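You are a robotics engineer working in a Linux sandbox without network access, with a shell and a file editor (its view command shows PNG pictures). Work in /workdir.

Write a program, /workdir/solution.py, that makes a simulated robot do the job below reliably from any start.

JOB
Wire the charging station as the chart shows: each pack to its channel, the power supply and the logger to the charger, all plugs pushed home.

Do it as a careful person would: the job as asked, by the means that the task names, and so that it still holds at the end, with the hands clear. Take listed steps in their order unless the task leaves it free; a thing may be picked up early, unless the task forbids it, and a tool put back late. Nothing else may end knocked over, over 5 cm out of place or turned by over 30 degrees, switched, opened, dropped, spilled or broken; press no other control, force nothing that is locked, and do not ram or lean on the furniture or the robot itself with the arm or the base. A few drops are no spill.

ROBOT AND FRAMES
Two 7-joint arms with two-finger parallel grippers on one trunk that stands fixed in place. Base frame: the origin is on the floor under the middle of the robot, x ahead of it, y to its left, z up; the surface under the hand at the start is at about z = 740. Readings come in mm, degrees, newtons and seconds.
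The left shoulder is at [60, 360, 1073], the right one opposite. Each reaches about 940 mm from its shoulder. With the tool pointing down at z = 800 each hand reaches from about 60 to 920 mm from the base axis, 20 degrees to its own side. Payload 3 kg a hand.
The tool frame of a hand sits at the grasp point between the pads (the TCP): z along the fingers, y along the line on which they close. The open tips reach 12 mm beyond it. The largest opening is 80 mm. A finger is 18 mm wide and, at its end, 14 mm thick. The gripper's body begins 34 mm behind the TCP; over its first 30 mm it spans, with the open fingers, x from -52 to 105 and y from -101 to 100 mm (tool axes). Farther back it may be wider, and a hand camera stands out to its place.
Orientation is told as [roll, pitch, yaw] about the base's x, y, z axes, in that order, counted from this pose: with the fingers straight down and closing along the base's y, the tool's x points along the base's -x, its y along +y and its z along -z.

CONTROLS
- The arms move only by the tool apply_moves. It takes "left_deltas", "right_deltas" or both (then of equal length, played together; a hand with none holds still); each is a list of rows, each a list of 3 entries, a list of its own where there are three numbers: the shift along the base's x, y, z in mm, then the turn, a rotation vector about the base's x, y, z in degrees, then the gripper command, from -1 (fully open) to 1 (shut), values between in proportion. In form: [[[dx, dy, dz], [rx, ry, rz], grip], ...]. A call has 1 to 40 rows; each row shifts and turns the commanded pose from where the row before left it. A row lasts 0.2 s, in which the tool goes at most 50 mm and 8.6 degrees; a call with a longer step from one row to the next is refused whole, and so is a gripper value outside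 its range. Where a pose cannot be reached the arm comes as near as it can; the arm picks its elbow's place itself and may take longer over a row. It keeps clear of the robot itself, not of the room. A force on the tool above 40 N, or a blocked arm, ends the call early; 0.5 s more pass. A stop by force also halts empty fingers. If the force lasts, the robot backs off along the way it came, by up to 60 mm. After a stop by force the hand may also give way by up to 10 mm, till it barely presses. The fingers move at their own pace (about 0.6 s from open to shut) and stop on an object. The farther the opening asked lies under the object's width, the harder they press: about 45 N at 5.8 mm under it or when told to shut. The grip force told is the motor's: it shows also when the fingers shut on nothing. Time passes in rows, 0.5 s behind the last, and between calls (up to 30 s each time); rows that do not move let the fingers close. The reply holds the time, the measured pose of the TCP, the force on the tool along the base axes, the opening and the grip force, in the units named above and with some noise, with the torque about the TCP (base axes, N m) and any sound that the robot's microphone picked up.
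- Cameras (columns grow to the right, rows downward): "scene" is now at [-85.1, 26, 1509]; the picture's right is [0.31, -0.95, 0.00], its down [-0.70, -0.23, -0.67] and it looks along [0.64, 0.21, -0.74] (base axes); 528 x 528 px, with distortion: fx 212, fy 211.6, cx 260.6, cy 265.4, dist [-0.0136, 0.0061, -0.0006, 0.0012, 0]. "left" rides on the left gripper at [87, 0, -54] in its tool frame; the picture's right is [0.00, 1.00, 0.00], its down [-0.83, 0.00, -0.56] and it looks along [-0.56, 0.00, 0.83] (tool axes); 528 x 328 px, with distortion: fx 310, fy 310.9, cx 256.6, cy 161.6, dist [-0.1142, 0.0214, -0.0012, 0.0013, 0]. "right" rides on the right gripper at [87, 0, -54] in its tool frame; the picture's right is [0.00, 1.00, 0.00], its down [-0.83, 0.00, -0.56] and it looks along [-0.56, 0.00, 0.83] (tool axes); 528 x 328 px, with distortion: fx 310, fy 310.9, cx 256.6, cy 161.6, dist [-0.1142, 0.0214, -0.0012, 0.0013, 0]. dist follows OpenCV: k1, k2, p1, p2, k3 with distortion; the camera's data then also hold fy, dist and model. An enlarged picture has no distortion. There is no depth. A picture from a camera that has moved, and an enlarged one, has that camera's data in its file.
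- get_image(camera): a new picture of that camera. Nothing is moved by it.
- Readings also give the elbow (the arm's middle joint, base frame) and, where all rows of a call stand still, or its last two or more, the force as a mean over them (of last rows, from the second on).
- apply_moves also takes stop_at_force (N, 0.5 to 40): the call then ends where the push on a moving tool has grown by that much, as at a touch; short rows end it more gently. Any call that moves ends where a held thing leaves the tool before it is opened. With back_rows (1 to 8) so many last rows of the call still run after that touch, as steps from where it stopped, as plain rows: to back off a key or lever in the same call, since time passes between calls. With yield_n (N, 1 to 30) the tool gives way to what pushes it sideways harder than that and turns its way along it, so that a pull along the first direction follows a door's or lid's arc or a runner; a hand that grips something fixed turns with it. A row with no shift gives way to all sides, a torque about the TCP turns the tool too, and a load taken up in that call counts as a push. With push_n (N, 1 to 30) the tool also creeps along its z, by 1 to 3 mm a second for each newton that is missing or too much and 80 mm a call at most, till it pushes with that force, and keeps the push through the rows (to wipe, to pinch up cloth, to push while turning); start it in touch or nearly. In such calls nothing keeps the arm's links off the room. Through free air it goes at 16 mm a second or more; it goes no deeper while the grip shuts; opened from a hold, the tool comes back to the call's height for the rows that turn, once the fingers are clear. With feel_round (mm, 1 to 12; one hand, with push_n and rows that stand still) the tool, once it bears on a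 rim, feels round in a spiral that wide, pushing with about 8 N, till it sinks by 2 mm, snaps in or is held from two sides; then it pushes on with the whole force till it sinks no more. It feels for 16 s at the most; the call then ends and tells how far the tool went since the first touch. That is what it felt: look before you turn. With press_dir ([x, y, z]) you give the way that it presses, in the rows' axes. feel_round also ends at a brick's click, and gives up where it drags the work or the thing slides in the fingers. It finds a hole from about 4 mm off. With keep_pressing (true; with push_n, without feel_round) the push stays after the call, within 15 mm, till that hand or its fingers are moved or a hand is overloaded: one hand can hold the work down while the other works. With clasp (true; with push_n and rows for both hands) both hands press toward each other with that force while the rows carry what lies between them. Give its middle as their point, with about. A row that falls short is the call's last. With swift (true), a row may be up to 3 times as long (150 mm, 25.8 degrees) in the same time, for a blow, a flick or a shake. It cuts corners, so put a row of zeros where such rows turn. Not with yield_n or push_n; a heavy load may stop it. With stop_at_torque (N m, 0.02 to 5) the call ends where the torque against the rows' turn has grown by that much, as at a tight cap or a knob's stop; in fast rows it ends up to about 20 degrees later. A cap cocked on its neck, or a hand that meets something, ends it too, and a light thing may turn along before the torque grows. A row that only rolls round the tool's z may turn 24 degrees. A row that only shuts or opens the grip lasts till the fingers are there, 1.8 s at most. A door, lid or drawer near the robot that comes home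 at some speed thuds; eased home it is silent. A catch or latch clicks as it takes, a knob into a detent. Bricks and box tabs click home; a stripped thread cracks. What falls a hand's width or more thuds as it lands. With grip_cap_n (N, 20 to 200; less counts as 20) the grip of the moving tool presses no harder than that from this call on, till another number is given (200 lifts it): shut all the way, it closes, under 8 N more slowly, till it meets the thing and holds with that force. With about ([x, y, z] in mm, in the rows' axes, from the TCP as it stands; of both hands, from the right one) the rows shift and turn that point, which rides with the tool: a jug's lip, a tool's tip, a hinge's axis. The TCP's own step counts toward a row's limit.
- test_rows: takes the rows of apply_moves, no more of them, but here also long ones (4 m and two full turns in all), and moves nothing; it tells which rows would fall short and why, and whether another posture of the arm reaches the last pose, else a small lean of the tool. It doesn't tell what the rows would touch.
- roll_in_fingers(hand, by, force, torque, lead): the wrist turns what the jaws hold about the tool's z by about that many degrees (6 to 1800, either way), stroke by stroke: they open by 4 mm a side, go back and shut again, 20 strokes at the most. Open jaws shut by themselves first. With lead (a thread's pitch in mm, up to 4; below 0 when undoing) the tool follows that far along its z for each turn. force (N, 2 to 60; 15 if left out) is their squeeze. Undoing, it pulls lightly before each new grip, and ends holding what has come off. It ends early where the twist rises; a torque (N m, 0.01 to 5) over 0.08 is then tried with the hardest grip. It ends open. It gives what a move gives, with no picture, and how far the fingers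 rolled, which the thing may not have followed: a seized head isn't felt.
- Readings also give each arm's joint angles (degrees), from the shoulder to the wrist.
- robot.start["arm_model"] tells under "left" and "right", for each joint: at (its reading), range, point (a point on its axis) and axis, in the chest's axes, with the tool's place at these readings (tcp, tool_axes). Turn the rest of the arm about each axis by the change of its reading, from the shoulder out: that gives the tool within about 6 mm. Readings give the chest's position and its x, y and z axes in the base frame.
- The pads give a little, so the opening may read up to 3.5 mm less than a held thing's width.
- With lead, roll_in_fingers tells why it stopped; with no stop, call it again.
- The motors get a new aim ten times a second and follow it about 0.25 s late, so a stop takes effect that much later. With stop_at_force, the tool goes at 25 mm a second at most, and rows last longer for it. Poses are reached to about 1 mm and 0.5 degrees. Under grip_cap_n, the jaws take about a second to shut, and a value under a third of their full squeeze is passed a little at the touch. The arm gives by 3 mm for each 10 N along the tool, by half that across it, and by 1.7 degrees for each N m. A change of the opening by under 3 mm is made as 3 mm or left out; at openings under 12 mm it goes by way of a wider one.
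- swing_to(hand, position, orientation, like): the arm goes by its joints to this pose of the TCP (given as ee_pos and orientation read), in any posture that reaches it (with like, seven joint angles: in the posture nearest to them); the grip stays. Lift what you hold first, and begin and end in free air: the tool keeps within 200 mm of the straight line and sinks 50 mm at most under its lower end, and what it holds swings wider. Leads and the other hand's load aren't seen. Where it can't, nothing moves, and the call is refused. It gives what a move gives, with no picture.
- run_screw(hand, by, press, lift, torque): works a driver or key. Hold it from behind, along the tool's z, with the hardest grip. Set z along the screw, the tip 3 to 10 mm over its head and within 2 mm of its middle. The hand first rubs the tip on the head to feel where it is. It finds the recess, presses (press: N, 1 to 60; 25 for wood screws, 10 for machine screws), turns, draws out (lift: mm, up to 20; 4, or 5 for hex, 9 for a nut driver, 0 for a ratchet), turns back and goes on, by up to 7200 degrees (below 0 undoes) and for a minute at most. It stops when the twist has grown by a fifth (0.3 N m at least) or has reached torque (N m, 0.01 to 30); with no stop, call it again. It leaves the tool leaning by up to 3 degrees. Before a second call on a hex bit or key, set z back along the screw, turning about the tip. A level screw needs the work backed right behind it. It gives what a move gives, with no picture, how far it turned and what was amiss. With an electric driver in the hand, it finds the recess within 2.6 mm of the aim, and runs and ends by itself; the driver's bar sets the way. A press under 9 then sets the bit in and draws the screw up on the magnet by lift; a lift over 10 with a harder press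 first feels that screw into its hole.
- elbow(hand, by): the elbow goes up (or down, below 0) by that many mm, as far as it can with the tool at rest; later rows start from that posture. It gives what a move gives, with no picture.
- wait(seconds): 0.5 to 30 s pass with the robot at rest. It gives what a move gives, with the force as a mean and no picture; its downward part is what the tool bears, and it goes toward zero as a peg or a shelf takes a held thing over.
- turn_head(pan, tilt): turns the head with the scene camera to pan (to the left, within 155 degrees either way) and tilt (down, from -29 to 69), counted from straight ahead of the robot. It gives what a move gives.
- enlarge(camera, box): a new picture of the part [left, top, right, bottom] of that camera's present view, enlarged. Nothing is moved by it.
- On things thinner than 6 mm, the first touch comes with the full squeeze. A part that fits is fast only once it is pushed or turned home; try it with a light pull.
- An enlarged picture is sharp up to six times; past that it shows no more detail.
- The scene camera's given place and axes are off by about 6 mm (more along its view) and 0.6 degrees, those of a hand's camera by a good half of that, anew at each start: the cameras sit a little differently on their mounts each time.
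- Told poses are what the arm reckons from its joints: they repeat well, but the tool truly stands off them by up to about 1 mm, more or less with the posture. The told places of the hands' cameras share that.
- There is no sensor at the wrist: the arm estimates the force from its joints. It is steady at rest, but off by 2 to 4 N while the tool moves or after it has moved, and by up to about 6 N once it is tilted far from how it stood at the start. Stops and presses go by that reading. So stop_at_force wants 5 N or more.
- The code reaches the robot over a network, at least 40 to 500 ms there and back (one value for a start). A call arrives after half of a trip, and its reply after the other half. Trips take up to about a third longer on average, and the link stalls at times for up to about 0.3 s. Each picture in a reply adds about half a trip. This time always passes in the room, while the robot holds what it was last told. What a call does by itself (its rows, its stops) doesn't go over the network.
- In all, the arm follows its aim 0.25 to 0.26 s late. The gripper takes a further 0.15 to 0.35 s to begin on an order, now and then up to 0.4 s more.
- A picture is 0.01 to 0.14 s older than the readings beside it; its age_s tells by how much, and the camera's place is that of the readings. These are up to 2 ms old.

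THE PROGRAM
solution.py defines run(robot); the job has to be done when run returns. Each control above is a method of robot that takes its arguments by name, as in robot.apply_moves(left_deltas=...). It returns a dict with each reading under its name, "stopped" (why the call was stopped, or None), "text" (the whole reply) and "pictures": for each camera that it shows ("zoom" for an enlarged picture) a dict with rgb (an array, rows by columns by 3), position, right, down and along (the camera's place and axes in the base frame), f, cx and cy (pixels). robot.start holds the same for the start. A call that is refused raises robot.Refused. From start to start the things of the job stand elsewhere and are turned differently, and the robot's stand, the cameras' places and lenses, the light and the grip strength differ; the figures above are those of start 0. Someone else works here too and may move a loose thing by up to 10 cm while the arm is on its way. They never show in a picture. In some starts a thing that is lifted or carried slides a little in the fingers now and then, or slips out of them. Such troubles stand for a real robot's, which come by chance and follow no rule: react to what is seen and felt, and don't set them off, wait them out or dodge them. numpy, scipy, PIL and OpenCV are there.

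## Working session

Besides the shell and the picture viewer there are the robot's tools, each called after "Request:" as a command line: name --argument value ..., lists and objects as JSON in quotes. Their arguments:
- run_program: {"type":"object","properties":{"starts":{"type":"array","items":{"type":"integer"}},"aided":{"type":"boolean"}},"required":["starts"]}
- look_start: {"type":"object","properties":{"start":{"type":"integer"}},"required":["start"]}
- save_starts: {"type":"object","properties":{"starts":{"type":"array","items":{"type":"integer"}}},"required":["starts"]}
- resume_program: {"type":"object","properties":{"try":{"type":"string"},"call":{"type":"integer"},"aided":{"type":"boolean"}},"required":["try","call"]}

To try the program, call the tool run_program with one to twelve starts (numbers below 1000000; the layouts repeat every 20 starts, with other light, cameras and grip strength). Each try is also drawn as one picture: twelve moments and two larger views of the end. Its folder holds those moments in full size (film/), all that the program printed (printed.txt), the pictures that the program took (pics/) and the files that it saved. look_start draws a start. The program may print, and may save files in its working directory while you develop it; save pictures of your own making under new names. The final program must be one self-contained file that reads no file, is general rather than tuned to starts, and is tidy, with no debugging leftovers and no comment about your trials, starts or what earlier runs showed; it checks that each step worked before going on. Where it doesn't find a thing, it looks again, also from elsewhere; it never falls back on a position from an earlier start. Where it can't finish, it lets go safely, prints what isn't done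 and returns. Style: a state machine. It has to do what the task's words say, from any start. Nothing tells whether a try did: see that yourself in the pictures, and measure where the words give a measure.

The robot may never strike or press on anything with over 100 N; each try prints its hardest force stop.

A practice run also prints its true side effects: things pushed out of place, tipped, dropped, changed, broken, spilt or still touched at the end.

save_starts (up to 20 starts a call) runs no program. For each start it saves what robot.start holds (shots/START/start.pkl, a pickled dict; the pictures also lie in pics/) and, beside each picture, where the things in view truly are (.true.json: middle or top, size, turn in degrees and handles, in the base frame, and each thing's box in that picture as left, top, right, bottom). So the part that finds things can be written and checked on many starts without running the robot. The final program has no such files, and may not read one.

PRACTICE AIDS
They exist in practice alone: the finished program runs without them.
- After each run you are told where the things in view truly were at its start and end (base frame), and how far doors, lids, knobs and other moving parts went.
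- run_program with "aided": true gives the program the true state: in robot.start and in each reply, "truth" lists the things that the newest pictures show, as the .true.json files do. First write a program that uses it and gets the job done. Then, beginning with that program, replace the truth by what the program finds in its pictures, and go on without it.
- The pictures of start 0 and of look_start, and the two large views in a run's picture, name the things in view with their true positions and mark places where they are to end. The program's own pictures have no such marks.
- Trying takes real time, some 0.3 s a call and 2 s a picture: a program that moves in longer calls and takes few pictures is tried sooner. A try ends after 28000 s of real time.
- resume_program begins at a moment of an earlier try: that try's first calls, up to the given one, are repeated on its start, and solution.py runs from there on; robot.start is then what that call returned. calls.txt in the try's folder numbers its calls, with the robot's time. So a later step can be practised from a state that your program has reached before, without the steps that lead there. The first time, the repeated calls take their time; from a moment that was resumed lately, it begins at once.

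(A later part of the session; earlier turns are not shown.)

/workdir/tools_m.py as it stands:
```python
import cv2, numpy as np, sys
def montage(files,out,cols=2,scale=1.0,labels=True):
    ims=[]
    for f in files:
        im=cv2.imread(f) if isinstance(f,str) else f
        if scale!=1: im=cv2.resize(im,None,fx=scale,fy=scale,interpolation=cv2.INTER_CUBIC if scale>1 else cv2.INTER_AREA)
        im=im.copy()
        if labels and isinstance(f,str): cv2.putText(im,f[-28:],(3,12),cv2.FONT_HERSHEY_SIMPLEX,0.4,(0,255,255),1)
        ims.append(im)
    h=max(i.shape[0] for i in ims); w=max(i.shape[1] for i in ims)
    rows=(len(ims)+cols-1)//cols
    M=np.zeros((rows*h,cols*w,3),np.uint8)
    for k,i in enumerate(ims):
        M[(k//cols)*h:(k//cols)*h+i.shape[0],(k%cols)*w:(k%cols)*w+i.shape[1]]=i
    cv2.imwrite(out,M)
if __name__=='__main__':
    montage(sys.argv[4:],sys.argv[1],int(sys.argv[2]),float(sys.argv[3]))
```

```bash
cd /workdir && cat src/g_job.py
```

```text
# --------------------------------------------------------------------------
# The job
# --------------------------------------------------------------------------
class State(enum.Enum):
    FIND_STATION = enum.auto()
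    READ_CHART = enum.auto()
    SURVEY = enum.auto()
    CHOOSE = enum.auto()
    CALIBRATE = enum.auto()
    APPROACH = enum.auto()
    TAKE = enum.auto()
    GAUGE = enum.auto()
    INSERT = enum.auto()
    RELEASE = enum.auto()
    LAY_DOWN = enum.auto()
    PINCH = enum.auto()
    PULL = enum.auto()
    DRAG = enum.auto()
    PRESS = enum.auto()
    UNPLUG = enum.auto()
    RECOVER = enum.auto()
    FINISH = enum.auto()
    DONE = enum.auto()


class Job:
    """The state machine: each state has a method of its name that returns the next state."""
    MOST_STEPS = 900
    TABLE_MAP = ((-380, 20), (-480, 450), 1.0)
    HEAD_POSES = ((20, 45), (-15, 45), (55, 45), (20, 25), (-50, 45), (20, 62))

    def __init__(self, robot):
        self.link = Link(robot)
        self.arms = [Arm(self.link, side) for side in PARKING]
        self.frame = self.mount = self.scene = self.pack_colours = self.table = self.grasp = None
        self.partner = {}       # for each socket, the one that it is to be joined to
        self.plugs = [Plug(kind) for kind in sorted(SOCKET_KIND, reverse=True)]
        for first, second in zip(self.plugs[::2], self.plugs[1::2]):
            join(first, second)
        self.head_poses = iter(self.HEAD_POSES)
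        self.pops = 0           # plugs heard to come out and not yet found
        self.fruitless_looks = 0
        self.setbacks_in_a_row = 0

    def run(self):
        state = State.FIND_STATION
        for step in itertools.count():
            if state is State.DONE:
                return
            if step > self.MOST_STEPS and state is State.CHOOSE or self.setbacks_in_a_row > 2 * MOST_TRIES:
                state = State.FINISH
            try:
                state = getattr(self, state.name.lower())()
            except Setback as setback:
                print(f'{state.name}: {setback}')
                self.setbacks_in_a_row += 1
                state = State.RECOVER

    # ---- getting to know the place ----

    def find_station(self):
        for arm in self.arms:
            arm.park()
        self.scene = self.link.picture('scene')
        frame, scores = search_station(self.scene, grid(range(400, 1050, 14), range(-600, 700, 14), range(-12, 13, 4)), [(3, 3, 0.8)])
        if scores.max(1).min() > 0.25:
            self.frame, self.mount = frame, None
            views = self.scene_tiles()
            for view in views:
                frame, _ = search_station(view, np.r_[frame.pos[:2], frame.yaw] + grid(*[range(-30, 31, 3)] * 2, [0]), [])
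            self.frame, self.mount, sightings = fit_station(views, frame, HEAD_MOUNT_SPREAD)
            self.pack_colours = read_packs([view.seen_from(self.frame, self.mount) for view in views])
            if len({k for _, k, _ in sightings}) >= 8 and self.pack_colours:
                for arm in self.arms:
                    arm.frame = self.frame
                return State.READ_CHART
        return self.look_elsewhere('the station')

    def read_chart(self):
        """Take the wiring from the chart, once two pictures of it agree."""
        scene = self.scene.seen_from(self.frame, self.mount)
        readings = []
        for radius in (270, 310, 240, 350):
            view = self.link.picture('scene', scene.box_round(np.mean(CHART_CORNERS, 0), radius))
            colours = read_chart(view.seen_from(self.frame, self.mount))
            readings.append(colours)
            if colours and readings.count(colours) == 2:
                packs = [PACKS[self.pack_colours.index(colour)] for colour in colours]
                for device, port in [*zip(packs, CHANNELS), (SUPPLY, DC_IN), (LOGGER, LOG)]:
                    self.partner.update({device: port, port: device})
                print('The chart gives channels 1 to 4 to:', ', '.join(colours))
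                return State.CALIBRATE
        return self.look_elsewhere('the chart')

    def look_elsewhere(self, missing):
        pan, tilt = next(self.head_poses, (None, None))
        if pan is None:
            print(f'Could not make out {missing}.')
            return State.FINISH
        self.link.call('turn_head', pan=pan, tilt=tilt)
        return State.FIND_STATION

    def scene_tiles(self):
        scene = self.scene.seen_from(self.frame, self.mount)
        return [self.link.picture('scene', scene.box_round(np.array([-150.0, y, 0]), 255)) for y in (200, -200)]

    def sight_pads(self, arm, outward):
        """The corners of a hand's pads in its own camera, at several openings and over changing ground."""
        sightings = []
        for n, (y, opening) in enumerate(zip((230, 205, 180, 140, 110, 270, 300, 330), itertools.cycle((64, 20, 42)))):
            arm.opening = opening
            arm.move(Pose([-200, outward * y, 75], turn()))
            width = arm.grip(opening)
            view = self.link.picture(arm.side, [84, 216, 444, 328])
            corners = [find_pad(view.seen_from(arm.told_pose), side, width) for side in (-1, 1)]
            sightings += [(view, arm.told_pose, *corner) for corner in corners if corner]
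            pads = agreeing_pads(sightings)
            if pads and n >= 2:
                return pads
        raise Setback('the finger pads were not found')

    def calibrate(self):
        """Find where the hand's camera sits, from its own finger pads, and where the sockets are for this arm."""
        arm = self.grasp.arm if self.grasp else next(arm for arm in self.arms if arm.mount is None)
        outward = 1 if arm.side == 'left' else -1
        pads = self.sight_pads(arm, outward)
        frame, mount, _ = fit_station([], arm.frame, HAND_MOUNT_SPREAD, pads)
        arm.opening = 80
        views = []
        for x, y, z in ((-70, 195, 100), (-42, 250, 82), (-42, 90, 82), (-42, -70, 82), (-42, -230, 82)):
            pose = Pose([x, outward * y, z], turn(0, -TILT))
            if arm.reach(pose) < 5:
                break
            arm.move(pose)
            views.append(self.link.picture(arm.side))
            if len(views) == 1:
                around = np.r_[frame.pos[:2], frame.yaw] + grid(range(-45, 46, 3), range(-45, 46, 3), [0])
                arm.frame, _ = search_station(views[0].seen_from(BASE, mount), around, [(0.75, 0.75, 0)])
        frame, mount, sightings = fit_station(views, arm.frame, HAND_MOUNT_SPREAD, pads)
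        if len(sightings) < 2 * len(views) + 1 or norm(frame.pos - self.frame.pos) > 50:
            arm.frame = self.frame
            raise Setback('the sockets were not found')
        arm.frame, arm.mount = frame, mount
        if self.grasp:
            return State.APPROACH
        arm.park()
        return State.SURVEY if all(arm.mount for arm in self.arms) else State.CALIBRATE

    # ---- deciding ----

    def survey(self):
        """Look the table over: with the head's camera, or from a hand if that showed nothing to do."""
        for arm in self.arms:
            arm.park()
        viewpoint = self.fruitless_looks % 4
        if viewpoint < 2:
            self.table = TableMap([view.seen_from(self.frame, self.mount) for view in self.scene_tiles()], *self.TABLE_MAP)
        else:
            arm = self.arms[viewpoint - 2]
            arm.move(Pose([-220, 130 if arm.side == 'left' else -130, 300], turn(0, 10)))
            self.table = TableMap([arm.look()], *self.TABLE_MAP, bulky=self.table.bulky)
            arm.park()
        for plug in self.plugs:
            if plug.socket is not None and not plug.firm and len(plug.tries) >= MOST_PRESSES:
                self.count_as_loose(plug)
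        for kind in PLUG_SIZE:
            match_plugs(self.table, [plug for plug in self.plugs if plug.kind == kind])
        sort_layers(self.table, self.plugs)
        raise_cords(self.table, self.plugs)
        pops = self.link.heard('pop')
        self.pops += pops
        for plug in self.plugs:
            plug.firm = plug.socket is not None and (not self.pops or plug.firm and not pops)
        return State.CHOOSE

    def choose(self):
        """Pick the next plug: one that may have come out, a misplaced one, a loose one, or one to press once more."""
        seated = [plug for plug in self.plugs if plug.socket is not None]
        doubtful = [plug for plug in seated if not plug.firm]
        wrong = misplaced(self.plugs, self.partner)
        unpressed = [plug for plug in seated if not plug.pressed and len(plug.tries) < MOST_PRESSES]
        if doubtful:
            self.grasp = self.seated_grasp(max(doubtful, key=lambda plug: plug.doubt), Way.PRESS)
        elif wrong:
            self.grasp = self.seated_grasp(min(wrong, key=lambda plug: len(plug.tries) - (plug.socket in CHANNELS)), Way.UNPLUG)
        elif len(seated) < len(self.plugs):
            self.pops = 0
            self.grasp = self.make_room(seated) or plan_next(self.table, self.plugs, self.partner, self.arms)
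        elif unpressed:
            self.grasp = self.seated_grasp(max(unpressed, key=lambda plug: plug.socket), Way.PRESS)
        else:
            return State.FINISH
        if self.grasp is None:
            self.fruitless_looks += 1
            return State.SURVEY if self.fruitless_looks < 5 else State.FINISH
        self.fruitless_looks = 0
        self.grasp.plug.tries.append(self.grasp)
        for arm in self.arms:
            if arm is not self.grasp.arm:
                arm.park()
        return State.APPROACH if self.grasp.arm.mount else State.CALIBRATE

    def make_room(self, seated):
        """For a plug that resists all tries, take out the seated plug that is most in its way."""
        for plug in self.plugs:
            if plug.socket is None and plug.pose and (len(plug.tries) >= PATIENCE or self.fruitless_looks > 3):
                gaps = {other: gap_to(np.vstack([other.pose.pos, other.cord[:40]]), plug) for other in seated}
                if gaps and min(gaps.values()) < 35:
                    nearest = min(gaps, key=gaps.get)
                    plug.tries, plug.made_room_for, nearest.made_room_for = [], None, plug
                    return self.seated_grasp(nearest, Way.UNPLUG)
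        return None

    def count_as_loose(self, plug):
        self.pops = max(self.pops + self.link.heard('pop') - 1, 0)
        plug.socket, plug.firm, plug.handled, plug.tries = None, False, True, []

    def seated_grasp(self, plug, way):
        pose = plug.pose @ Pose([-11, 0, 6], turn(0, -TILT))
        neighbour = np.sort(abs(SOCKET_Y - SOCKET_Y[plug.socket]))[1]
        grasp = Grasp(plug, way, 0, pose, min(neighbour - FINGER, PLUG_SIZE[plug.kind][3] + 18))
        grasp.arm = max(self.arms, key=lambda arm: min(arm.reach(pose), 40) + (not arm.parked))
        return grasp

    # ---- taking a plug ----

    def approach(self):
        """Hover over the plug and see, from two sides, how it lies now."""
        grasp, arm, plug = self.grasp, self.grasp.arm, self.grasp.plug
        arm.opening = grasp.opening
        hover = grasp.pose.shifted([0, 0, HOVER_Z - grasp.pose.pos[2]])
        if plug.socket is not None:
            arm.move(arm.above(HOVER_Z), hover)
            return State.PRESS if grasp.way is Way.PRESS else State.UNPLUG
        x, y, _ = grasp.pose.pos
        area = (x - 65, x + 65), (y - 65, y + 65), 0.4
        maps = []
        if grasp.way is not Way.PULL:
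            asides = [Pose(hover.pos + [0, 0, 10], turn(grasp.pose.yaw + angle, -8)) for angle in (-42, 42)]
            aside = max(asides, key=lambda pose: min(arm.reach(pose), 20) - 0.1 * abs(pose.yaw))
            arm.play(arm.rows([arm.within_reach(aside)], 45))
            maps.append(TableMap([arm.look()], *area))
        arm.move(arm.above(HOVER_Z), hover)
        maps.append(TableMap([arm.look()], *area))
        if grasp.way is Way.PULL:
            shift = maps[0].centre_on_cord(plug.kind, grasp.pose.shifted(-grasp.across * grasp.pose.axes[:, 1]))
            if shift is None:
                raise Setback(f'the cord of the {plug.kind} plug is not where it was')
            grasp.pose = grasp.pose.shifted(shift)
            return State.PINCH
        pose = locate_plug(maps, plug.kind, plug.pose, self.table.camera.pos - plug.pose.pos)
        if pose is None:
            raise Setback(f'the {plug.kind} plug is not where it was')
        grasp.follow(pose)
        return State.DRAG if grasp.way is Way.DRAG else State.TAKE

    def part_cords(self, level):
        """Come down to a level beside the grasp with shut fingers, and push the raised cords out of the way."""
        grasp, arm = self.grasp, self.grasp.arm
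        low = with_tips_at(grasp.pose, level)
        entry = low.shifted(grasp.entry)
        arm.grip(0)
        if arm.feel(entry.shifted([0, 0, HOVER_Z - 10 - low.pos[2]]), entry, entry, low, force=8):
            raise Setback('the fingers did not get down between the cords')
        arm.grip(grasp.opening)

    def check_down(self):
        """Note that a lead was touched, and make sure that the fingers got down to it."""
        grasp, plug = self.grasp, self.grasp.plug
        for other in self.plugs:
            other.pressed = False
        plug.handled = plug.mate.handled = True
        if grasp.arm.pose.pos[2] > grasp.pose.pos[2] + 5:
            raise Setback(f'something is in the way of the {plug.kind} plug')

    def shut_on(self, least, most):
        """Shut the fingers, and make sure that they hold one thing of such a width."""
        self.check_down()
        if not least < self.grasp.arm.grip(0) < most + 1.2:
            raise Setback(f'the fingers did not get a clean hold of the {self.grasp.plug.kind} lead')

    def take(self):
        grasp, arm, plug = self.grasp, self.grasp.arm, self.grasp.plug
        if grasp.entry is not None:
            self.part_cords(plug.sweep_z)
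        over = grasp.pose.shifted([0, 0, min(arm.pose.pos[2] - grasp.pose.pos[2], 45)])
        if arm.feel(over, *(grasp.pose.shifted([0, 0, z]) for z in (4, 3, 2, 1, 0)), force=8):
            arm.play(arm.rows([arm.pose.shifted([0, 0, 0.8])], 1))
        grasp.hold = grasp.hold.shifted((grasp.pose.pos - arm.pose.pos)[2] * grasp.pose.axes[2])
        self.shut_on(4.5 if grasp.crowded else 1, PLUG_SIZE[plug.kind][3])
        if grasp.slide is not None:
            self.draw(arm.pose.shifted(grasp.slide + [0, 0, 4]))
        return State.GAUGE if grasp.way is Way.PLUG_IN and self.holds_squarely() else State.LAY_DOWN

    def draw(self, end):
        """Draw what the hand holds along the table, gently; ease off where a cord of a seated plug comes taut."""
        arm = self.grasp.arm
        arm.play(arm.rows([arm.pose.shifted([0, 0, 3])], 2))
        start = arm.above(end.pos[2])
        if arm.feel(start, end, force=6, step=1.6):
            back = start.pos - arm.pose.pos
            arm.play(arm.rows([arm.pose.shifted(back * 18 / max(norm(back), 18))], 5))

    def check_hold(self):
        if self.grasp.arm.reading('width') < 1:
            raise Setback(f'the {self.grasp.plug.kind} plug slipped out')

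    def holds_squarely(self):
        return -2.6 < self.grasp.arm.reading('width') - PLUG_SIZE[self.grasp.plug.kind][3] < 0.6

    def carry(self, pose):
        """Lift the plug, clear of the station, and bring the hand to a pose; along the sockets if a cord may be caught."""
        arm = self.grasp.arm
        lifted = arm.above(CARRY_Z)
        path = [arm.above(CARRY_Z - 20), lifted.shifted([min(SLACK_X - lifted.pos[0], 0), 0, 0])]
        if self.grasp.crowded:
            self.grasp.crowded = False
            detour = [Pose([SLACK_X - 10, y, HOVER_Z], turn(pose.yaw)) for y in (lifted.pos[1], pose.pos[1])]
            path += [point for point in detour if arm.reach(point) > 0]
        arm.move(*path, pose, step=22)
        self.check_hold()

    # ---- plugging it in ----

    def gauge(self):
        """See how the plug sits in the fingers. Black and white show best against the bare table."""
        grasp, arm, plug = self.grasp, self.grasp.arm, self.grasp.plug
        if plug.kind == 'yellow':
            self.carry(Pose([SLACK_X, SOCKET_Y[plug.goal], CARRY_Z], turn(0, -grasp.hold.pitch)))
        else:
            self.carry(Pose([-125, np.clip(SOCKET_Y[plug.goal], -240, 240), CARRY_Z], turn()))
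        view = self.link.picture(arm.side, [185, 208, 335, 328]).seen_from(arm.told_pose, arm.mount)
        grasp.hold, outline = gauge_plug(view, plug.kind, grasp.hold)
        finger_gap = PLUG_SIZE[plug.kind][1] - grasp.hold.inverse()([9, 0, -FINGER_TIP])[0]
        fit = (outline > LEAST_OUTLINE[plug.kind] and self.holds_squarely() and finger_gap > 1
               and 4 < grasp.hold.pitch < 35 and arm.reach(self.seat_pose()) > 0)
        return State.INSERT if fit else State.LAY_DOWN

    def seat_pose(self):
        """The hand's pose when the plug that it holds is home."""
        hold, plug = self.grasp.hold, self.grasp.plug
        tilt = np.clip(hold.pitch, 10, 30)
        seat = seated_pose(plug.goal)
        nose = [PLUG_SIZE[plug.kind][2] - 2, 0, 0]
        return Pose(seat(nose) - turn(0, -tilt) @ hold(nose), turn(0, -tilt))

    def insert(self):
        arm, plug = self.grasp.arm, self.grasp.plug
        seat = self.seat_pose()
        _, shoulder, tip, _ = PLUG_SIZE[plug.kind]
        before = seat.shifted([shoulder - tip - 5, 0, 0])
        arm.move(before.shifted([-20, 0, 16]), before.shifted([-8, 0, 0]), before, step=14)
        self.check_hold()
        if self.push_home(seat):
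            return State.RELEASE
        arm.move(arm.pose.shifted([-18, 0, 0]), step=4)
        self.grasp.misses += 1
        return State.GAUGE if self.grasp.misses < 2 else State.LAY_DOWN

    def push_home(self, seat):
        """Push straight; if the plug bears on the rim, feel for the hole. True once it has snapped in."""
        arm = self.grasp.arm
        self.link.heard('snap')
        arm.feel(seat.shifted([-6, 0, 0]), seat.shifted([20, 0, 0]), force=24, step=1.3)
        if self.link.heard('snap'):
            return True
        self.check_hold()
        if arm.pose.pos[0] < seat.pos[0] - 4.5:
            arm.play(arm.rows([], 1) * 10, push_n=28, press_dir=arm.frame.axes[:, 0].tolist(), feel_round=4)
            if self.link.heard('snap'):
                return True
        self.check_hold()
        if arm.pose.pos[0] > seat.pos[0] - 6:
            arm.feel(arm.pose.shifted([30, 0, 0]), force=32, step=1.0)
        return self.link.heard('snap')

    def release(self):
        arm, plug = self.grasp.arm, self.grasp.plug
        arm.grip(PLUG_SIZE[plug.kind][3] + 8)
        plug.socket, plug.pose, plug.tries = plug.goal, seated_pose(plug.goal), []
        only_pressed, plug.firm, plug.pressed = plug.firm, True, True
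        self.setbacks_in_a_row = 0
        arm.move(arm.pose.shifted([-2, 0, 25]), arm.above(HOVER_Z).shifted([-4, 0, 0]))
        return State.CHOOSE if only_pressed and not all(other.pressed for other in self.plugs) else State.SURVEY

    def straddle(self):
        """Lower the open fingers round a seated plug. It may sit askew, so that a finger lands on it."""
        grasp, arm = self.grasp, self.grasp.arm
        for across in (0, 3, -3, 8, -8):
            pose = grasp.pose.shifted([0, across, 0])
            arm.move(pose.shifted([0, 0, 19]), step=12)
            arm.feel(pose, force=6, step=2.5)
            if arm.pose.pos[2] < pose.pos[2] + 2:
                if across:
                    arm.feel(grasp.pose, force=8, step=2)
                return
            arm.move(arm.above(pose.pos[2] + 19), step=12)
        raise Setback(f'the fingers did not get round the seated {grasp.plug.kind} plug')

    def press(self):
        """Push a plug home once more. One that may have come out has to snap in to be trusted."""
        arm, plug = self.grasp.arm, self.grasp.plug
        self.straddle()
        arm.grip(0)
        if self.holds_squarely():
            self.link.heard('snap')
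            arm.feel(arm.pose.shifted([24, 0, 0]), force=20, step=1.5)
            if plug.firm or self.link.heard('snap'):
                self.pops = max(self.pops - (not plug.firm), 0)
                return State.RELEASE
            self.pops += self.link.heard('pop')
            seat = arm.pose
            arm.move(seat.shifted([-8, 0, 0]), step=2)
            was_home = self.link.heard('pop')
            if was_home and self.push_home(seat):
                return State.RELEASE
            self.pops += was_home
        elif arm.reading('width') > 6:
            raise Setback(f'the fingers did not get a clean hold of a {plug.kind} plug')
        self.count_as_loose(plug)
        if not self.holds_squarely():
            raise Setback(f'a {plug.kind} plug has come out')
        return State.GAUGE

    def unplug(self):
        arm, plug = self.grasp.arm, self.grasp.plug
        self.straddle()
        self.shut_on(4.5, PLUG_SIZE[plug.kind][3])
        self.pops += self.link.heard('pop')
        arm.move(arm.pose.shifted([-22, 0, 0]), step=2)
        self.link.heard('pop')
        plug.socket, plug.firm = None, False
        return State.LAY_DOWN

    # ---- making a plug easier to take ----

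    def lay_down(self):
        """Lay the plug down in the open. One that is held on its side is tipped out of the fingers, to roll over."""
        grasp, arm, plug = self.grasp, self.grasp.arm, self.grasp.plug
        if grasp.end is None:
            plug.pose = arm.pose @ grasp.hold
            _, spot = find_spot(Obstacles(self.table, self.plugs, plug), plug, arm, self.arms)
            grasp.end = Pose(spot, np.eye(3)) @ grasp.hold.inverse()
        end = Pose(grasp.end.pos, turn(grasp.end.yaw, np.clip(grasp.end.pitch, -24, 10)))
        end = end.shifted([0, 0, max(tip_drop(end.pitch) - end.pos[2], 0) + 1.5])
        self.carry(end.shifted([0, 0, CARRY_Z - end.pos[2]]))
        width = arm.reading('width')
        if plug.kind != 'black' and abs(width - PLUG_HEIGHT) < 1.6:
            arm.feel(Pose([*end.pos[:2], 42], turn(end.yaw, 0, 30 * (-1) ** len(plug.tries))), force=8)
            arm.grip(width + 24)
        else:
            arm.feel(end, force=8)
            arm.grip(width + 10)
        plug.pose = Pose([*end(grasp.hold.pos)[:2], PLUG_HEIGHT / 2], turn((end @ grasp.hold).yaw))
        return State.SURVEY

    def pinch(self):
        """Take the cord behind a plug."""
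        grasp, arm = self.grasp, self.grasp.arm
        low = grasp.pose.shifted([0, 0, 5])
        if grasp.entry is not None:
            self.part_cords(SWEEP_Z)
        arm.feel(low.shifted([0, 0, min(arm.pose.pos[2] - low.pos[2], 40)]), low, force=8)
        arm.feel(grasp.pose.shifted([0, 0, -5]), force=6, step=1)
        self.shut_on(1, 4 * CORD_RADIUS)
        return State.PULL

    def pull(self):
        grasp, arm, plug = self.grasp, self.grasp.arm, self.grasp.plug
        self.draw(grasp.end.shifted([0, 0, 8]))
        plug.pose = plug.pose.shifted((arm.pose.pos - grasp.pose.pos) * [1, 1, 0])
        arm.grip(32)
        return State.SURVEY

    def drag(self):
        grasp, arm, plug = self.grasp, self.grasp.arm, self.grasp.plug
        if grasp.entry is not None:
            self.part_cords(plug.sweep_z)
        else:
            arm.feel(grasp.pose.shifted([0, 0, 5]), force=8)
        arm.feel(grasp.pose.shifted([0, 0, -8]), force=6, step=1)
        self.check_down()
        start = arm.pose
        arm.play(arm.rows([start.shifted(grasp.slide)], 2.5), push_n=7, press_dir=[0, 0, -1])
        plug.pose = plug.pose.shifted((arm.pose.pos - start.pos) * [0.8, 0.8, 0])
        return State.SURVEY

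    # ---- trouble, and the end ----

    def let_go(self):
        """Set down whatever a hand holds, open it and bring both hands clear."""
        for arm in self.arms:
            if arm.opening == 0 and arm.reading('width') > 1 and arm.pose.pos[2] > 25:
                back = arm.pose.shifted([min(-60 - arm.pose.pos[0], 0), 0, 0])
                arm.feel(back, force=15)
                arm.feel(arm.pose.shifted([0, 0, 19 - arm.pose.pos[2]]), force=8)
            if arm.opening == 0:
                arm.grip(max(arm.reading('width') + 10, 24))
            arm.park()

    def recover(self):
        self.let_go()
        return State.SURVEY if self.partner else State.FIND_STATION

    def finish(self):
        try:
            self.let_go()
        except Setback as setback:
            print(f'The hands could not be parked: {setback}')
        home = {plug.socket for plug in set(self.plugs) - set(misplaced(self.plugs, self.partner)) if plug.firm}
        empty = [SOCKET_NAMES[k] for k in range(len(SOCKET_Y)) if k not in home]
        print('Not done: the right plug is not home in ' + ', '.join(empty) if empty else 'All twelve plugs are home.')
        return State.DONE


def run(robot):
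    Job(robot).run()
```

```bash
cd /workdir && cat show.py footer.py dev.py t12.py; ls runs | tail -5; ls runs/028_109 | head -80
```

```text
import sys,re,glob,os,cv2,numpy as np
from tools_m import montage
def brief(d):
    out=[];cur='';swapped=False
    for l in open(d+'/log.txt'):
        l=l.rstrip()
        m=re.match(r'CHOOSE @c(\d+)',l)
        if m:
            if cur: out.append(cur)
            cur='c'+m[1]; continue
        if l.startswith('    -> '):
            t=l.split(); cur+=' %s %s %s>%s %s %s'%(t[1],t[2][0],t[3],t[5],t[6][0],t[8])+(' SLIDE' if 'SLIDE' in l else '')+(' ENTRY' if 'ENTRY' in l else '')
        elif l.startswith('    push'): cur+=' |'+('ok' if ' OK' in l else 'MISS'+l[l.index('['):])
        elif 'RAISED' in l: cur+=' ('+l[l.index('pitch'):]+')'
        elif l.startswith('LAY_DOWN @') : cur+=' |laydown'
        elif re.match(r'[A-Z_]+: ',l): cur+=' |'+l
        elif l.startswith('   c') and 'pop' in l: cur+=' |POP@'+l.split()[0]
        elif l.startswith('   c') and 'thud' in l: cur+=' |THUD@'+l.split()[0]
        elif l.startswith('   c') and 'feel_round' in l: cur+=' |feel'
        elif l.startswith('    0a:') and '=' in l and not swapped: swapped=True; cur+=' (REPAIRED)'
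        elif 'UNSEEN' in l: cur+=' (unseen %s)'%','.join(re.findall(r'(\d[ab]):UNSEEN',l))
        elif l.startswith(('Not done','All twelve','Could')): cur+=' |'+l
    out.append(cur); return out
if __name__=='__main__':
    d=glob.glob('runs/'+sys.argv[1].replace('_','_start'))[0]
    if len(sys.argv)==2: print('\n'.join(l for l in brief(d) if 'SECURE' not in l or '|' in l))
    else:
        fs=[f'{d}/d{int(n):03d}_survey.jpg' if n.isdigit() else f'{d}/{n}' for n in sys.argv[2:]]
        montage(fs,'tmp/m.png',2,0.9 if len(fs)>2 else 1.0,False)


# ======================= development harness =======================
import pickle, time as _time
np.set_printoptions(precision=1, suppress=True, linewidth=200)
_LOG = []
import builtins as _b
_F = []
def print(*a, **k):
    if not _F: _F.append(open('log.txt', 'w'))
    _b.print(*a, file=_F[0], flush=True)
    if a and str(a[0]).startswith(('Not done', 'All twelve', 'Could not', 'SUMMARY')): _b.print(*a)
_N = [0]
class _Proxy:
    def __init__(s, robot): s._r = robot; s.start = robot.start; s.Refused = robot.Refused; s.n = 0; s.truth = []
    def __getattr__(s, name):
        def call(**kw):
            s.n += 1
            if s.n > 1300: raise RuntimeError('call limit')
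            try: r = getattr(s._r, name)(**kw)
            except s._r.Refused as e:
                print('   REFUSED', e); raise
            if 'pictures' in r and r['pictures']: s.truth = r.get('truth', [])
            if name == 'elbow':
                h = kw['hand']; print(f'   c{s.n} t{r["t"]} ELBOW', kw, r[h + '_elbow'], r[h + '_ee_pos'], 'J', r[h + '_joint angles'], r['stopped'], [x for x in r['text'].split('\n') if not x.startswith(('t:', 'left_', 'right_', 'chest', 'head'))])
            if name == 'apply_moves':
                h = 'left' if 'left_deltas' in kw else 'right'; arm = _JOB[0].arms[h == 'right']; p = arm.frame.inverse() @ Pose(r[h + '_ee_pos'], turn(*r[h + '_orientation'][::-1]))
                extra = [x for x in r['text'].split('\n') if not x.startswith(('t:', 'left_', 'right_', 'chest', 'head')) and 'joints allow' not in x]
                print(f'   c{s.n} t{r["t"]} {h[0]} n{len(kw[h + "_deltas"])}', p.pos, 'y%.0f p%.1f' % (p.yaw, p.pitch), 'w', r[h + '_width'], 'F', r[h + '_wrist_force'], 'J', ' '.join('%.0f' % j for j in r[h + '_joint angles']), {k: v for k, v in kw.items() if 'deltas' not in k and k != 'press_dir'} or '', (r['stopped'] or '')[:90], extra or '')
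            return r
        return call
_JOB = [None]
_STATES = {}
def _pp(p): return p and (p.pos, p.axes)
def _save(name, im, q=88):
    cv2.imwrite(name + '.jpg', np.ascontiguousarray(np.clip(im, 0, 255).astype(np.uint8)[:, :, ::-1]), [cv2.IMWRITE_JPEG_QUALITY, q])
def _im(x, gain=1): return np.ascontiguousarray(np.clip(x * gain, 0, 255).astype(np.uint8))
def _poly(im, uv, c, closed=False): cv2.polylines(im, [np.round(uv).astype(np.int32)], closed, c, 1)
def _hull(im, uv, c): cv2.polylines(im, [cv2.convexHull(np.round(uv).astype(np.int32))], True, c, 1)
def _name(p): n = _JOB[0].plugs.index(p); return f'{n // 2}{"ab"[n % 2]}'
def _tag(): return 'd%03d' % _JOB[0].link.robot.n
def _wrap_state(name):
    f = getattr(Job, name)
    def g(self):
        t = _time.process_time()
        print(f'{name.upper()} @c{self.link.robot.n}')
        try: return f(self)
        finally:
            if name == 'choose': _draw_choice(self)
            if name == 'calibrate': print('   frames', [(a.frame.pos, round(a.frame.yaw, 2), a.mount and a.mount.pos) for a in self.arms])
            if _time.process_time() - t > 6: print('   cpu %.1f' % (_time.process_time() - t))
    setattr(Job, name, g)
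def _draw_choice(job):
    if job.table is None: return
    T = job.table; im = _im(T.rgb); g = job.grasp
    if g and g.way is Way.PRESS and g.plug.firm: return print(f'    -> - {g.plug.kind} SECURE goal {g.plug.goal} {g.arm.side} cost 0')
    _STATES[job.link.robot.n] = dict(plugs=[dict(kind=p.kind, pose=_pp(p.pose), seen=p.seen, socket=p.socket, goal=p.goal, whole=p.whole, handled=p.handled, mate=job.plugs.index(p.mate)) for p in job.plugs], frame=_pp(job.frame), mount=_pp(job.mount), arms=[(_pp(a.frame), _pp(a.mount)) for a in job.arms], cam=T.camera.pos)
    cols = [(0, 0, 255), (0, 200, 255), (255, 0, 255), (0, 160, 0), (120, 60, 255), (0, 255, 0)]
    for n, lead in enumerate((a, b) for a, b in itertools.combinations(job.plugs, 2) if a.mate is b):
        for m, p in enumerate(lead):
            if p.seen:
                _hull(im, T.project(p.pose(plug_corners(p.kind))), cols[n])
                u = T.project(p.pose([30, 0, 0]) if p.socket is None else p.pose([-30, 12, -25])); cv2.putText(im, _name(p) + ('C' if bool(p.beneath) else ''), (int(u[0]) - 8, int(u[1])), 0, 0.4, cols[n], 1)
            if p.cord is not None and (m == 0 or not p.whole): _poly(im, T.project(p.cord), cols[n])
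    g = job.grasp
    print('   ', ' '.join(f'{n // 2}{"ab"[n % 2]}:' + (f'S{p.socket}' + '?' * (not p.firm) if p.socket is not None else '(%.0f,%.0f,%.0f)' % (*p.pose.pos[:2], p.pose.yaw) if p.seen else 'UNSEEN') + '!' * (not p.whole) + 'C' * bool(p.beneath) + ('' if job.plugs[n ^ 1] is p.mate else '=' + _name(p.mate)) for n, p in enumerate(job.plugs)))
    if g and (g.way is Way.UNPLUG or not all(p.firm for p in job.plugs)):
        n = job.plugs.index(g.plug)
        print(f'    -> {n // 2}{"ab"[n % 2]} {g.plug.kind} {g.way.name} goal {g.plug.goal} {g.arm.side} cost %.1f' % g.cost, g.pose.pos, 'yaw %.0f tilt %.0f open %.0f' % (g.pose.yaw, -g.pose.pitch, g.opening), g.end.pos if g.end else '', 'SLIDE' * (g.slide is not None), 'ENTRY %s' % g.entry if g.entry is not None else '')
        for s in (-1, 1): _hull(im, T.project(g.pose(grid((-9, 9), (s * g.opening / 2, s * (g.opening / 2 + 14)), [-12]))), (255, 255, 255))
        if g.entry is not None: _hull(im, T.project(g.pose.shifted(g.entry)(grid((-9, 9), (-14, 14), [-12]))), (255, 255, 0))
        if g.end: _poly(im, T.project([g.pose.pos * [1, 1, 0], g.end.pos * [1, 1, 0]]), (255, 255, 255))
    cv2.putText(im, _tag() + (' ' + g.way.name if g else ''), (5, 390), 0, 0.6, (255, 255, 0), 1)
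    _save(_tag() + '_survey', im)
for _s in State:
    if _s is not State.DONE: _wrap_state(_s.name.lower())
_gauge = gauge_plug
def gauge_plug(view, kind, expected):
    p, q = _gauge(view, kind, expected)
    job = _JOB[0]; im = _im(view.rgb.astype(np.float32), 1.4)
    for c, w, m, a in plug_parts(kind, 0.5)[:2]: _hull(im, view.project(p(m)), (0, 255, 255))
    w = job.grasp.arm.told_pose @ p
    T = [t for t in job.link.robot.truth if 'plug' in t['name'] and norm(np.array(t['centre']) - w.pos) < 15]
    print('    gauge', kind, 'exp', expected.pos, '%.1f' % expected.pitch, 'got', p.pos, '%.1f' % p.pitch, 'q %.1f' % q, *(('err', w.pos - T[0]['centre'], 'pitch %.1f' % w.pitch, T[0].get('tilt')) if T else ()))
    _save(_tag() + '_gauge', im); return p, q
_loc = locate_plug
def locate_plug(maps, kind, old, sight):
    p = _loc(maps, kind, old, sight); ims = []
    for m in maps:
        im = _im(m.rgb, 1.3); ims.append(im)
        _hull(im, m.project((p or old)(plug_corners(kind))), (0, 255, 255) if p else (255, 0, 255))
    _save(_tag() + '_near', np.hstack(ims))
    if p: print('    near', kind, p.pos, '%.0f' % p.yaw, 'shift', (p.pos - old.pos)[:2], '%.0f' % wrap(p.yaw - old.yaw), 'q 1', 'RAISED pitch %.0f z %.0f' % (p.pitch, p.pos[2]) if p.pos[2] != 6 else '')
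    return p
_fs = fit_station
def fit_station(views, frame, spread, pads=(), **kw):
    r = _fs(views, frame, spread, pads, **kw)
    print('    fit_station from', frame.pos, 'to', r[0].pos, '%.2f' % r[0].yaw, 'mount', r[1].pos, Rotation.from_matrix(r[1].axes).as_rotvec(degrees=True) * 10, 'pads', len(pads), 'sightings', [k for _, k, _ in r[2]])
    return r
def run(robot):
    _JOB[0] = job = Job(_Proxy(robot))
    try:
        _EXTRA(job) if '_EXTRA' in globals() else job.run()
    finally:
        pickle.dump(_STATES, open('states.pkl', 'wb'))

_push = Job.push_home
def _push_home(self, seat):
    r = _push(self, seat); p = self.grasp.arm.pose
    print('    push', self.grasp.plug.kind, self.grasp.plug.goal, self.grasp.arm.side, 'OK' if r else 'FAILED', 'dev', p.pos - seat.pos)
    return r
Job.push_home = _push_home
_rank = rank_plugs
def rank_plugs(leads, pairs):
    r = _rank(leads, pairs); P = _JOB[0].plugs
    print('    rank', ' '.join(f'{P.index(p) // 2}{"ab"[P.index(p) % 2]}>{g[p]}:%.1f' % t for t, p, g in r[:6]))
    return r
import glob,pickle,numpy as np,cv2,time
np.set_printoptions(precision=2,suppress=True,linewidth=170)
def load():
    import types,sys
    m=types.ModuleType('S'); src=''.join(open(f).read() for f in sorted(glob.glob('/workdir/src/*.py')))
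    open('/workdir/tmp/S.py','w').write(src); exec(compile(src,'/workdir/tmp/S.py','exec'),m.__dict__); sys.modules['S']=m; return m
def coll(s):
    d=glob.glob(f'/workdir/runs/00[78]_start{s}')[0]
    return {e[0]:e[1] for e in pickle.load(open(d+'/log.pkl','rb'))}
def pic(r): return list(r['pictures'].values())[0]
def save(name,im): cv2.imwrite('/workdir/tmp/'+name,np.clip(im,0,255).astype(np.uint8)[:,:,::-1])
import json
def picfile(f):
    p=json.load(open(f[:-4]+'.json')); p['rgb']=cv2.imread(f)[:,:,::-1].copy(); return p

def run_dir(tag): return glob.glob('/workdir/runs/'+tag.replace('_','_start'))[0]
def pic_files(d):
    """call number -> picture file"""
    calls=[int(l.split()[0]) for l in open(d+'/calls.txt') if l.split()[-1] in('get_image','enlarge')]
    fs=[f for f in sorted(glob.glob(d+'/pics/*.png'),key=lambda f:int(f.split('/')[-1].split('_')[0])) if '/000_' not in f]
    assert len(calls)==len(fs),(len(calls),len(fs))
    return dict(zip(calls,fs))
def restore(S,tag,n,job=None):
    """Job with the table and plugs as at CHOOSE after call n (re-matched from the saved state)."""
    import types
    d=run_dir(tag); st=pickle.load(open(d+'/states.pkl','rb'))[n]; P=pic_files(d)
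    job=job or S.Job(types.SimpleNamespace(start={},Refused=Exception))
    job.frame,job.mount=S.Pose(*st['frame']),S.Pose(*st['mount'])
    for a,(f,m) in zip(job.arms,st['arms']): a.frame=S.Pose(*f); a.mount=m and S.Pose(*m)
    cs=sorted(c for c in P if c<=n); cs=[c for c in cs if 'zoom' in P[c] and c-1 in P and 'zoom' in P[c-1]]
    c=cs[-1]
    job.table=S.TableMap([S.View(picfile(P[k])).seen_from(job.frame,job.mount) for k in(c-1,c)],(-380,20),(-480,450),1.0)
    if 'mate' not in st['plugs'][0]: st['plugs']=st['plugs'][:8]+st['plugs'][10:]+st['plugs'][8:10]
    for p,q in zip(job.plugs,st['plugs']):
        p.pose=q['pose'] and S.Pose(*q['pose']); p.socket=q['socket']; p.goal=q['goal']; p.seen=q['seen']; p.firm=p.socket is not None
    if 'mate' in st['plugs'][0]:
        for p,q in zip(job.plugs,st['plugs']): p.mate=job.plugs[q['mate']]
    job.partner={a:b for p in[(2,4),(1,5),(10,6),(9,7),(0,3),(11,8)] for a,b in(p,p[::-1])}
    return job
# re-plan at saved moments: t12.py 013_44:180 ...
from dev import *
import sys,os,types
from tools_m import montage
S=types.ModuleType('S'); exec(compile(open('solution.py').read(),'/workdir/solution.py','exec'),S.__dict__)
S.Arm.park=lambda s:None; os.chdir('tmp/o'); fs=[]
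for k,a in enumerate(sys.argv[1:]):
    tag,n=a.split(':'); job=S.Job(S._Proxy(types.SimpleNamespace(start={'left_joint angles':[0]*7,'right_joint angles':[0]*7},Refused=Exception))); S._JOB[0]=job
    restore(S,tag,int(n),job); job.link.robot.n=k; t=time.time()
    for kind in S.PLUG_SIZE: S.match_plugs(job.table,[p for p in job.plugs if p.kind==kind])
    S.sort_layers(job.table,job.plugs); S.raise_cords(job.table,job.plugs); t1=time.time()
    for arm in job.arms: arm.mount=arm.mount or S.small_pose(np.zeros(6))
    S.Arm.parked=True
    job.choose(); S.print(a,'time %.1f %.1f'%(t1-t,time.time()-t1)); fs.append('d%03d_survey.jpg'%k)
montage(fs[:8],'../m.png',2,0.9,False)
print(''.join(l for l in open('log.txt') if not l.startswith(('CHOOSE','    0a')) or '=' in l))
028_start127
028_start96
028_start97
028_start98
028_start99ls: cannot access 'runs/028_109': No such file or directory
```

```bash
cd /workdir && grep -n "^    0a:" runs/028_start109/log.txt | cut -c1-220; ls runs/028_start109/*survey* | xargs -n1 basename | tr '\n' ' '; ls runs/028_start109 | grep -v "^d"
```

```text
43:    0a:(-66,239,-19) 0b:(-50,284,-19) 1a:(-38,-269,11) 1b:(-47,-222,11) 2a:(-43,-130,-18) 2b:(-58,-176,-18) 3a:(-137,55,-3) 3b:(-134,103,1) 4a:(-117,-20,-9)C 4b:(-126,-67,-15) 5a:(-47,9,20) 5b:(-30,-36,19)
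67:    0a:(-65,239,-19) 0b:(-49,284,-19) 1a:(-38,-269,11) 1b:(-47,-222,11) 2a:(-43,-130,-18) 2b:(-58,-176,-18) 3a:S4 3b:(-64,152,20) 4a:(-117,-20,-9)C 4b:(-126,-67,-15) 5a:(-47,9,20) 5b:(-30,-36,19)
91:    0a:(-65,239,-19) 0b:(-49,284,-19) 1a:(-38,-269,11) 1b:(-47,-222,11) 2a:(-43,-130,-18) 2b:(-58,-176,-18) 3a:S4 3b:S2 4a:(-117,-20,-9)C 4b:(-126,-67,-15) 5a:(-47,9,21) 5b:(-30,-36,19)
115:    0a:S5 0b:(-47,284,47) 1a:(-38,-269,11) 1b:(-47,-222,11) 2a:(-43,-130,-18) 2b:(-58,-176,-18) 3a:S4 3b:S2 4a:(-116,-20,-9)C 4b:(-126,-67,-15) 5a:(-47,9,21) 5b:(-30,-36,19)
139:    0a:S5 0b:S1 1a:(-38,-269,11) 1b:(-47,-222,11) 2a:(-43,-130,-18) 2b:(-58,-176,-18) 3a:S4 3b:S2 4a:(-116,-20,-9)C 4b:(-126,-67,-15) 5a:(-47,9,21) 5b:(-30,-36,19)
168:    0a:S5 0b:S1 1a:(-38,-269,11) 1b:(-47,-222,11) 2a:(-43,-130,-18) 2b:(-58,-176,-18) 3a:S4 3b:S2 4a:(-119,-28,-15) 4b:(-126,-67,-15) 5a:S0 5b:(-66,18,-108)C
192:    0a:S5 0b:S1 1a:(-38,-269,11) 1b:(-47,-222,11) 2a:S7 2b:(-58,-176,-18) 3a:S4 3b:S2 4a:(-119,-28,-15) 4b:(-126,-67,-16) 5a:S0 5b:(-66,18,-108)C
216:    0a:S5 0b:S1 1a:(-38,-269,11) 1b:(-47,-222,11) 2a:S7 2b:S9 3a:S4 3b:S2 4a:(-119,-28,-15) 4b:(-126,-67,-15)C 5a:S0 5b:(-66,18,-108)C
240:    0a:S5 0b:S1 1a:(-36,-269,-41) 1b:S6 2a:S7 2b:S9 3a:S4 3b:S2 4a:(-120,-28,-15) 4b:(-126,-67,-15)C 5a:S0 5b:(-66,18,-108)C
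264:    0a:S5 0b:S1 1a:S10 1b:S6 2a:S7 2b:S9 3a:S4 3b:S2 4a:(-120,-28,-15) 4b:(-126,-67,-15)C 5a:S0 5b:(-66,18,-108)C
283:    0a:S5 0b:S1 1a:S10 1b:S6 2a:S7 2b:S9 3a:S4 3b:S2 4a:(-147,-22,-23)! 4b:(-176,-29,-6)! 5a:S0 5b:(-66,18,-108)C
307:    0a:S5 0b:S1 1a:S10 1b:S6 2a:S7 2b:S9 3a:S4 3b:S2 4a:(-153,2,57) 4b:S11 5a:S0 5b:(-66,18,-108)C
331:    0a:S5 0b:S1 1a:S10 1b:S6 2a:S7 2b:S9 3a:S4 3b:S2 4a:S8 4b:S11 5a:S0 5b:(-66,18,-108)C
346:    0a:S5 0b:S1 1a:S10 1b:S6 2a:S7 2b:S9 3a:S4 3b:S2 4a:S8 4b:S11 5a:S0 5b:(-67,19,-113)C
361:    0a:S5 0b:S1 1a:S10 1b:S6 2a:S7 2b:S9 3a:S4 3b:S2 4a:S8 4b:S11 5a:S0 5b:(-68,19,-112)C
372:    0a:S5 0b:S1 1a:S10 1b:S6 2a:S7 2b:S9 3a:S4 3b:S2 4a:S8 4b:S11 5a:S0 5b:(-68,19,-111)C
386:    0a:S5 0b:S1 1a:S10 1b:S6 2a:S7 2b:S9 3a:S4 3b:S2 4a:S8 4b:S11 5a:S0 5b:(-69,19,-113)C
405:    0a:(-88,10,-44) 0b:S1 1a:S10 1b:S6 2a:S7 2b:S9 3a:S4 3b:S2 4a:S8 4b:S11 5a:S0 5b:(-71,21,-110)
421:    0a:(-91,14,-41) 0b:S1 1a:S10 1b:S6 2a:S7 2b:S9 3a:S4 3b:S2 4a:S8 4b:S11 5a:S0 5b:(-73,28,-107)
437:    0a:(-88,10,-44) 0b:S1 1a:S10 1b:S6 2a:S7 2b:S9 3a:S4 3b:S2 4a:S8 4b:S11 5a:S0 5b:(-74,30,-108)
448:    0a:(-88,10,-44) 0b:S1 1a:S10 1b:S6 2a:S7 2b:S9 3a:S4 3b:S2 4a:S8 4b:S11 5a:S0 5b:(-74,30,-108)
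465:    0a:(-81,10,-50) 0b:S1 1a:S10 1b:S6 2a:S7 2b:S9 3a:S4 3b:S2 4a:S8 4b:S11 5a:S0 5b:(-69,32,-108)
480:    0a:(-93,6,-49) 0b:S1 1a:S10 1b:S6 2a:S7 2b:S9 3a:S4 3b:S2 4a:S8 4b:S11 5a:S0 5b:(-76,21,-103)
499:    0a:(-161,28,-55) 0b:S1 1a:S10 1b:S6 2a:S7 2b:S9 3a:(-151,44,-47) 3b:S2 4a:S8 4b:S11 5a:S0 5b:(-130,48,-90)
517:    0a:(-153,76,-36) 0b:S1 1a:S10 1b:S6 2a:S7 2b:S9 3a:(-159,56,-43) 3b:S2 4a:S8 4b:S11 5a:S0 5b:(-125,87,-73)
535:    0a:(-166,95,-32) 0b:S1 1a:S10 1b:S6 2a:S7 2b:S9 3a:(-170,77,-36) 3b:S2 4a:S8 4b:S11 5a:S0 5b:(-145,102,-70)
553:    0a:(-190,102,-39) 0b:S1 1a:S10 1b:S6 2a:S7 2b:S9 3a:(-184,119,-33) 3b:S2 4a:S8 4b:S11 5a:S0 5b:(-157,124,-71)
570:    0a:(-190,102,-40) 0b:S1 1a:S10 1b:S6 2a:S7 2b:S9 3a:(-185,120,-33) 3b:S2 4a:S8 4b:S11 5a:S0 5b:(-165,139,-64)
595:    0a:(-88,27,-57) 0b:S1 1a:S10 1b:S6 2a:S7 2b:S9 3a:(-101,14,-65) 3b:S2 4a:S8 4b:S11 5a:S0 5b:S3
608:    0a:(-88,27,-58) 0b:S1 1a:S10 1b:S6 2a:S7 2b:S9 3a:(-101,14,-65) 3b:S2 4a:S8 4b:S11 5a:S0 5b:S3
625:    0a:(-80,25,-53) 0b:S1 1a:S10 1b:S6 2a:S7 2b:S9 3a:(-91,12,-56) 3b:S2 4a:S8 4b:S11 5a:S0 5b:S3
641:    0a:(-91,25,-49) 0b:S1 1a:S10 1b:S6 2a:S7 2b:S9 3a:(-123,11,-66) 3b:S2 4a:S8 4b:S11 5a:S0 5b:S3
659:    0a:(-87,23,-42) 0b:S1 1a:S10 1b:S6 2a:S7 2b:S9 3a:(-167,-1,-91) 3b:S2 4a:S8 4b:S11 5a:S0 5b:S3
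682:    0a:S5 0b:S1 1a:S10 1b:S6 2a:S7 2b:S9 3a:(-98,-43,-88)C 3b:S2 4a:S8 4b:S11 5a:S0 5b:S3
701:    0a:S5 0b:S1 1a:S10 1b:(-144,-34,39) 2a:S7 2b:S9 3a:(-98,-43,-88) 3b:S2 4a:S8 4b:S11 5a:S0 5b:S3
727:    0a:S5 0b:S1 1a:S10 1b:(-144,-34,39) 2a:S7 2b:S9 3a:S4 3b:S2 4a:S8 4b:S11 5a:S0 5b:S3
d049_survey.jpg d065_survey.jpg d081_survey.jpg d097_survey.jpg d113_survey.jpg d134_survey.jpg d150_survey.jpg d166_survey.jpg d182_survey.jpg d198_survey.jpg d212_survey.jpg d228_survey.jpg d244_survey.jpg d253_survey.jpg d262_survey.jpg d268_survey.jpg d277_survey.jpg d290_survey.jpg d302_survey.jpg d314_survey.jpg d320_survey.jpg d331_survey.jpg d343_survey.jpg d356_survey.jpg d369_survey.jpg d382_survey.jpg d395_survey.jpg d408_survey.jpg d425_survey.jpg d434_survey.jpg d447_survey.jpg d459_survey.jpg d472_survey.jpg d488_survey.jpg d501_survey.jpg d519_survey.jpg calls.txt
film
film.png
log.txt
pics
printed.txt
solution.py
states.pkl
```

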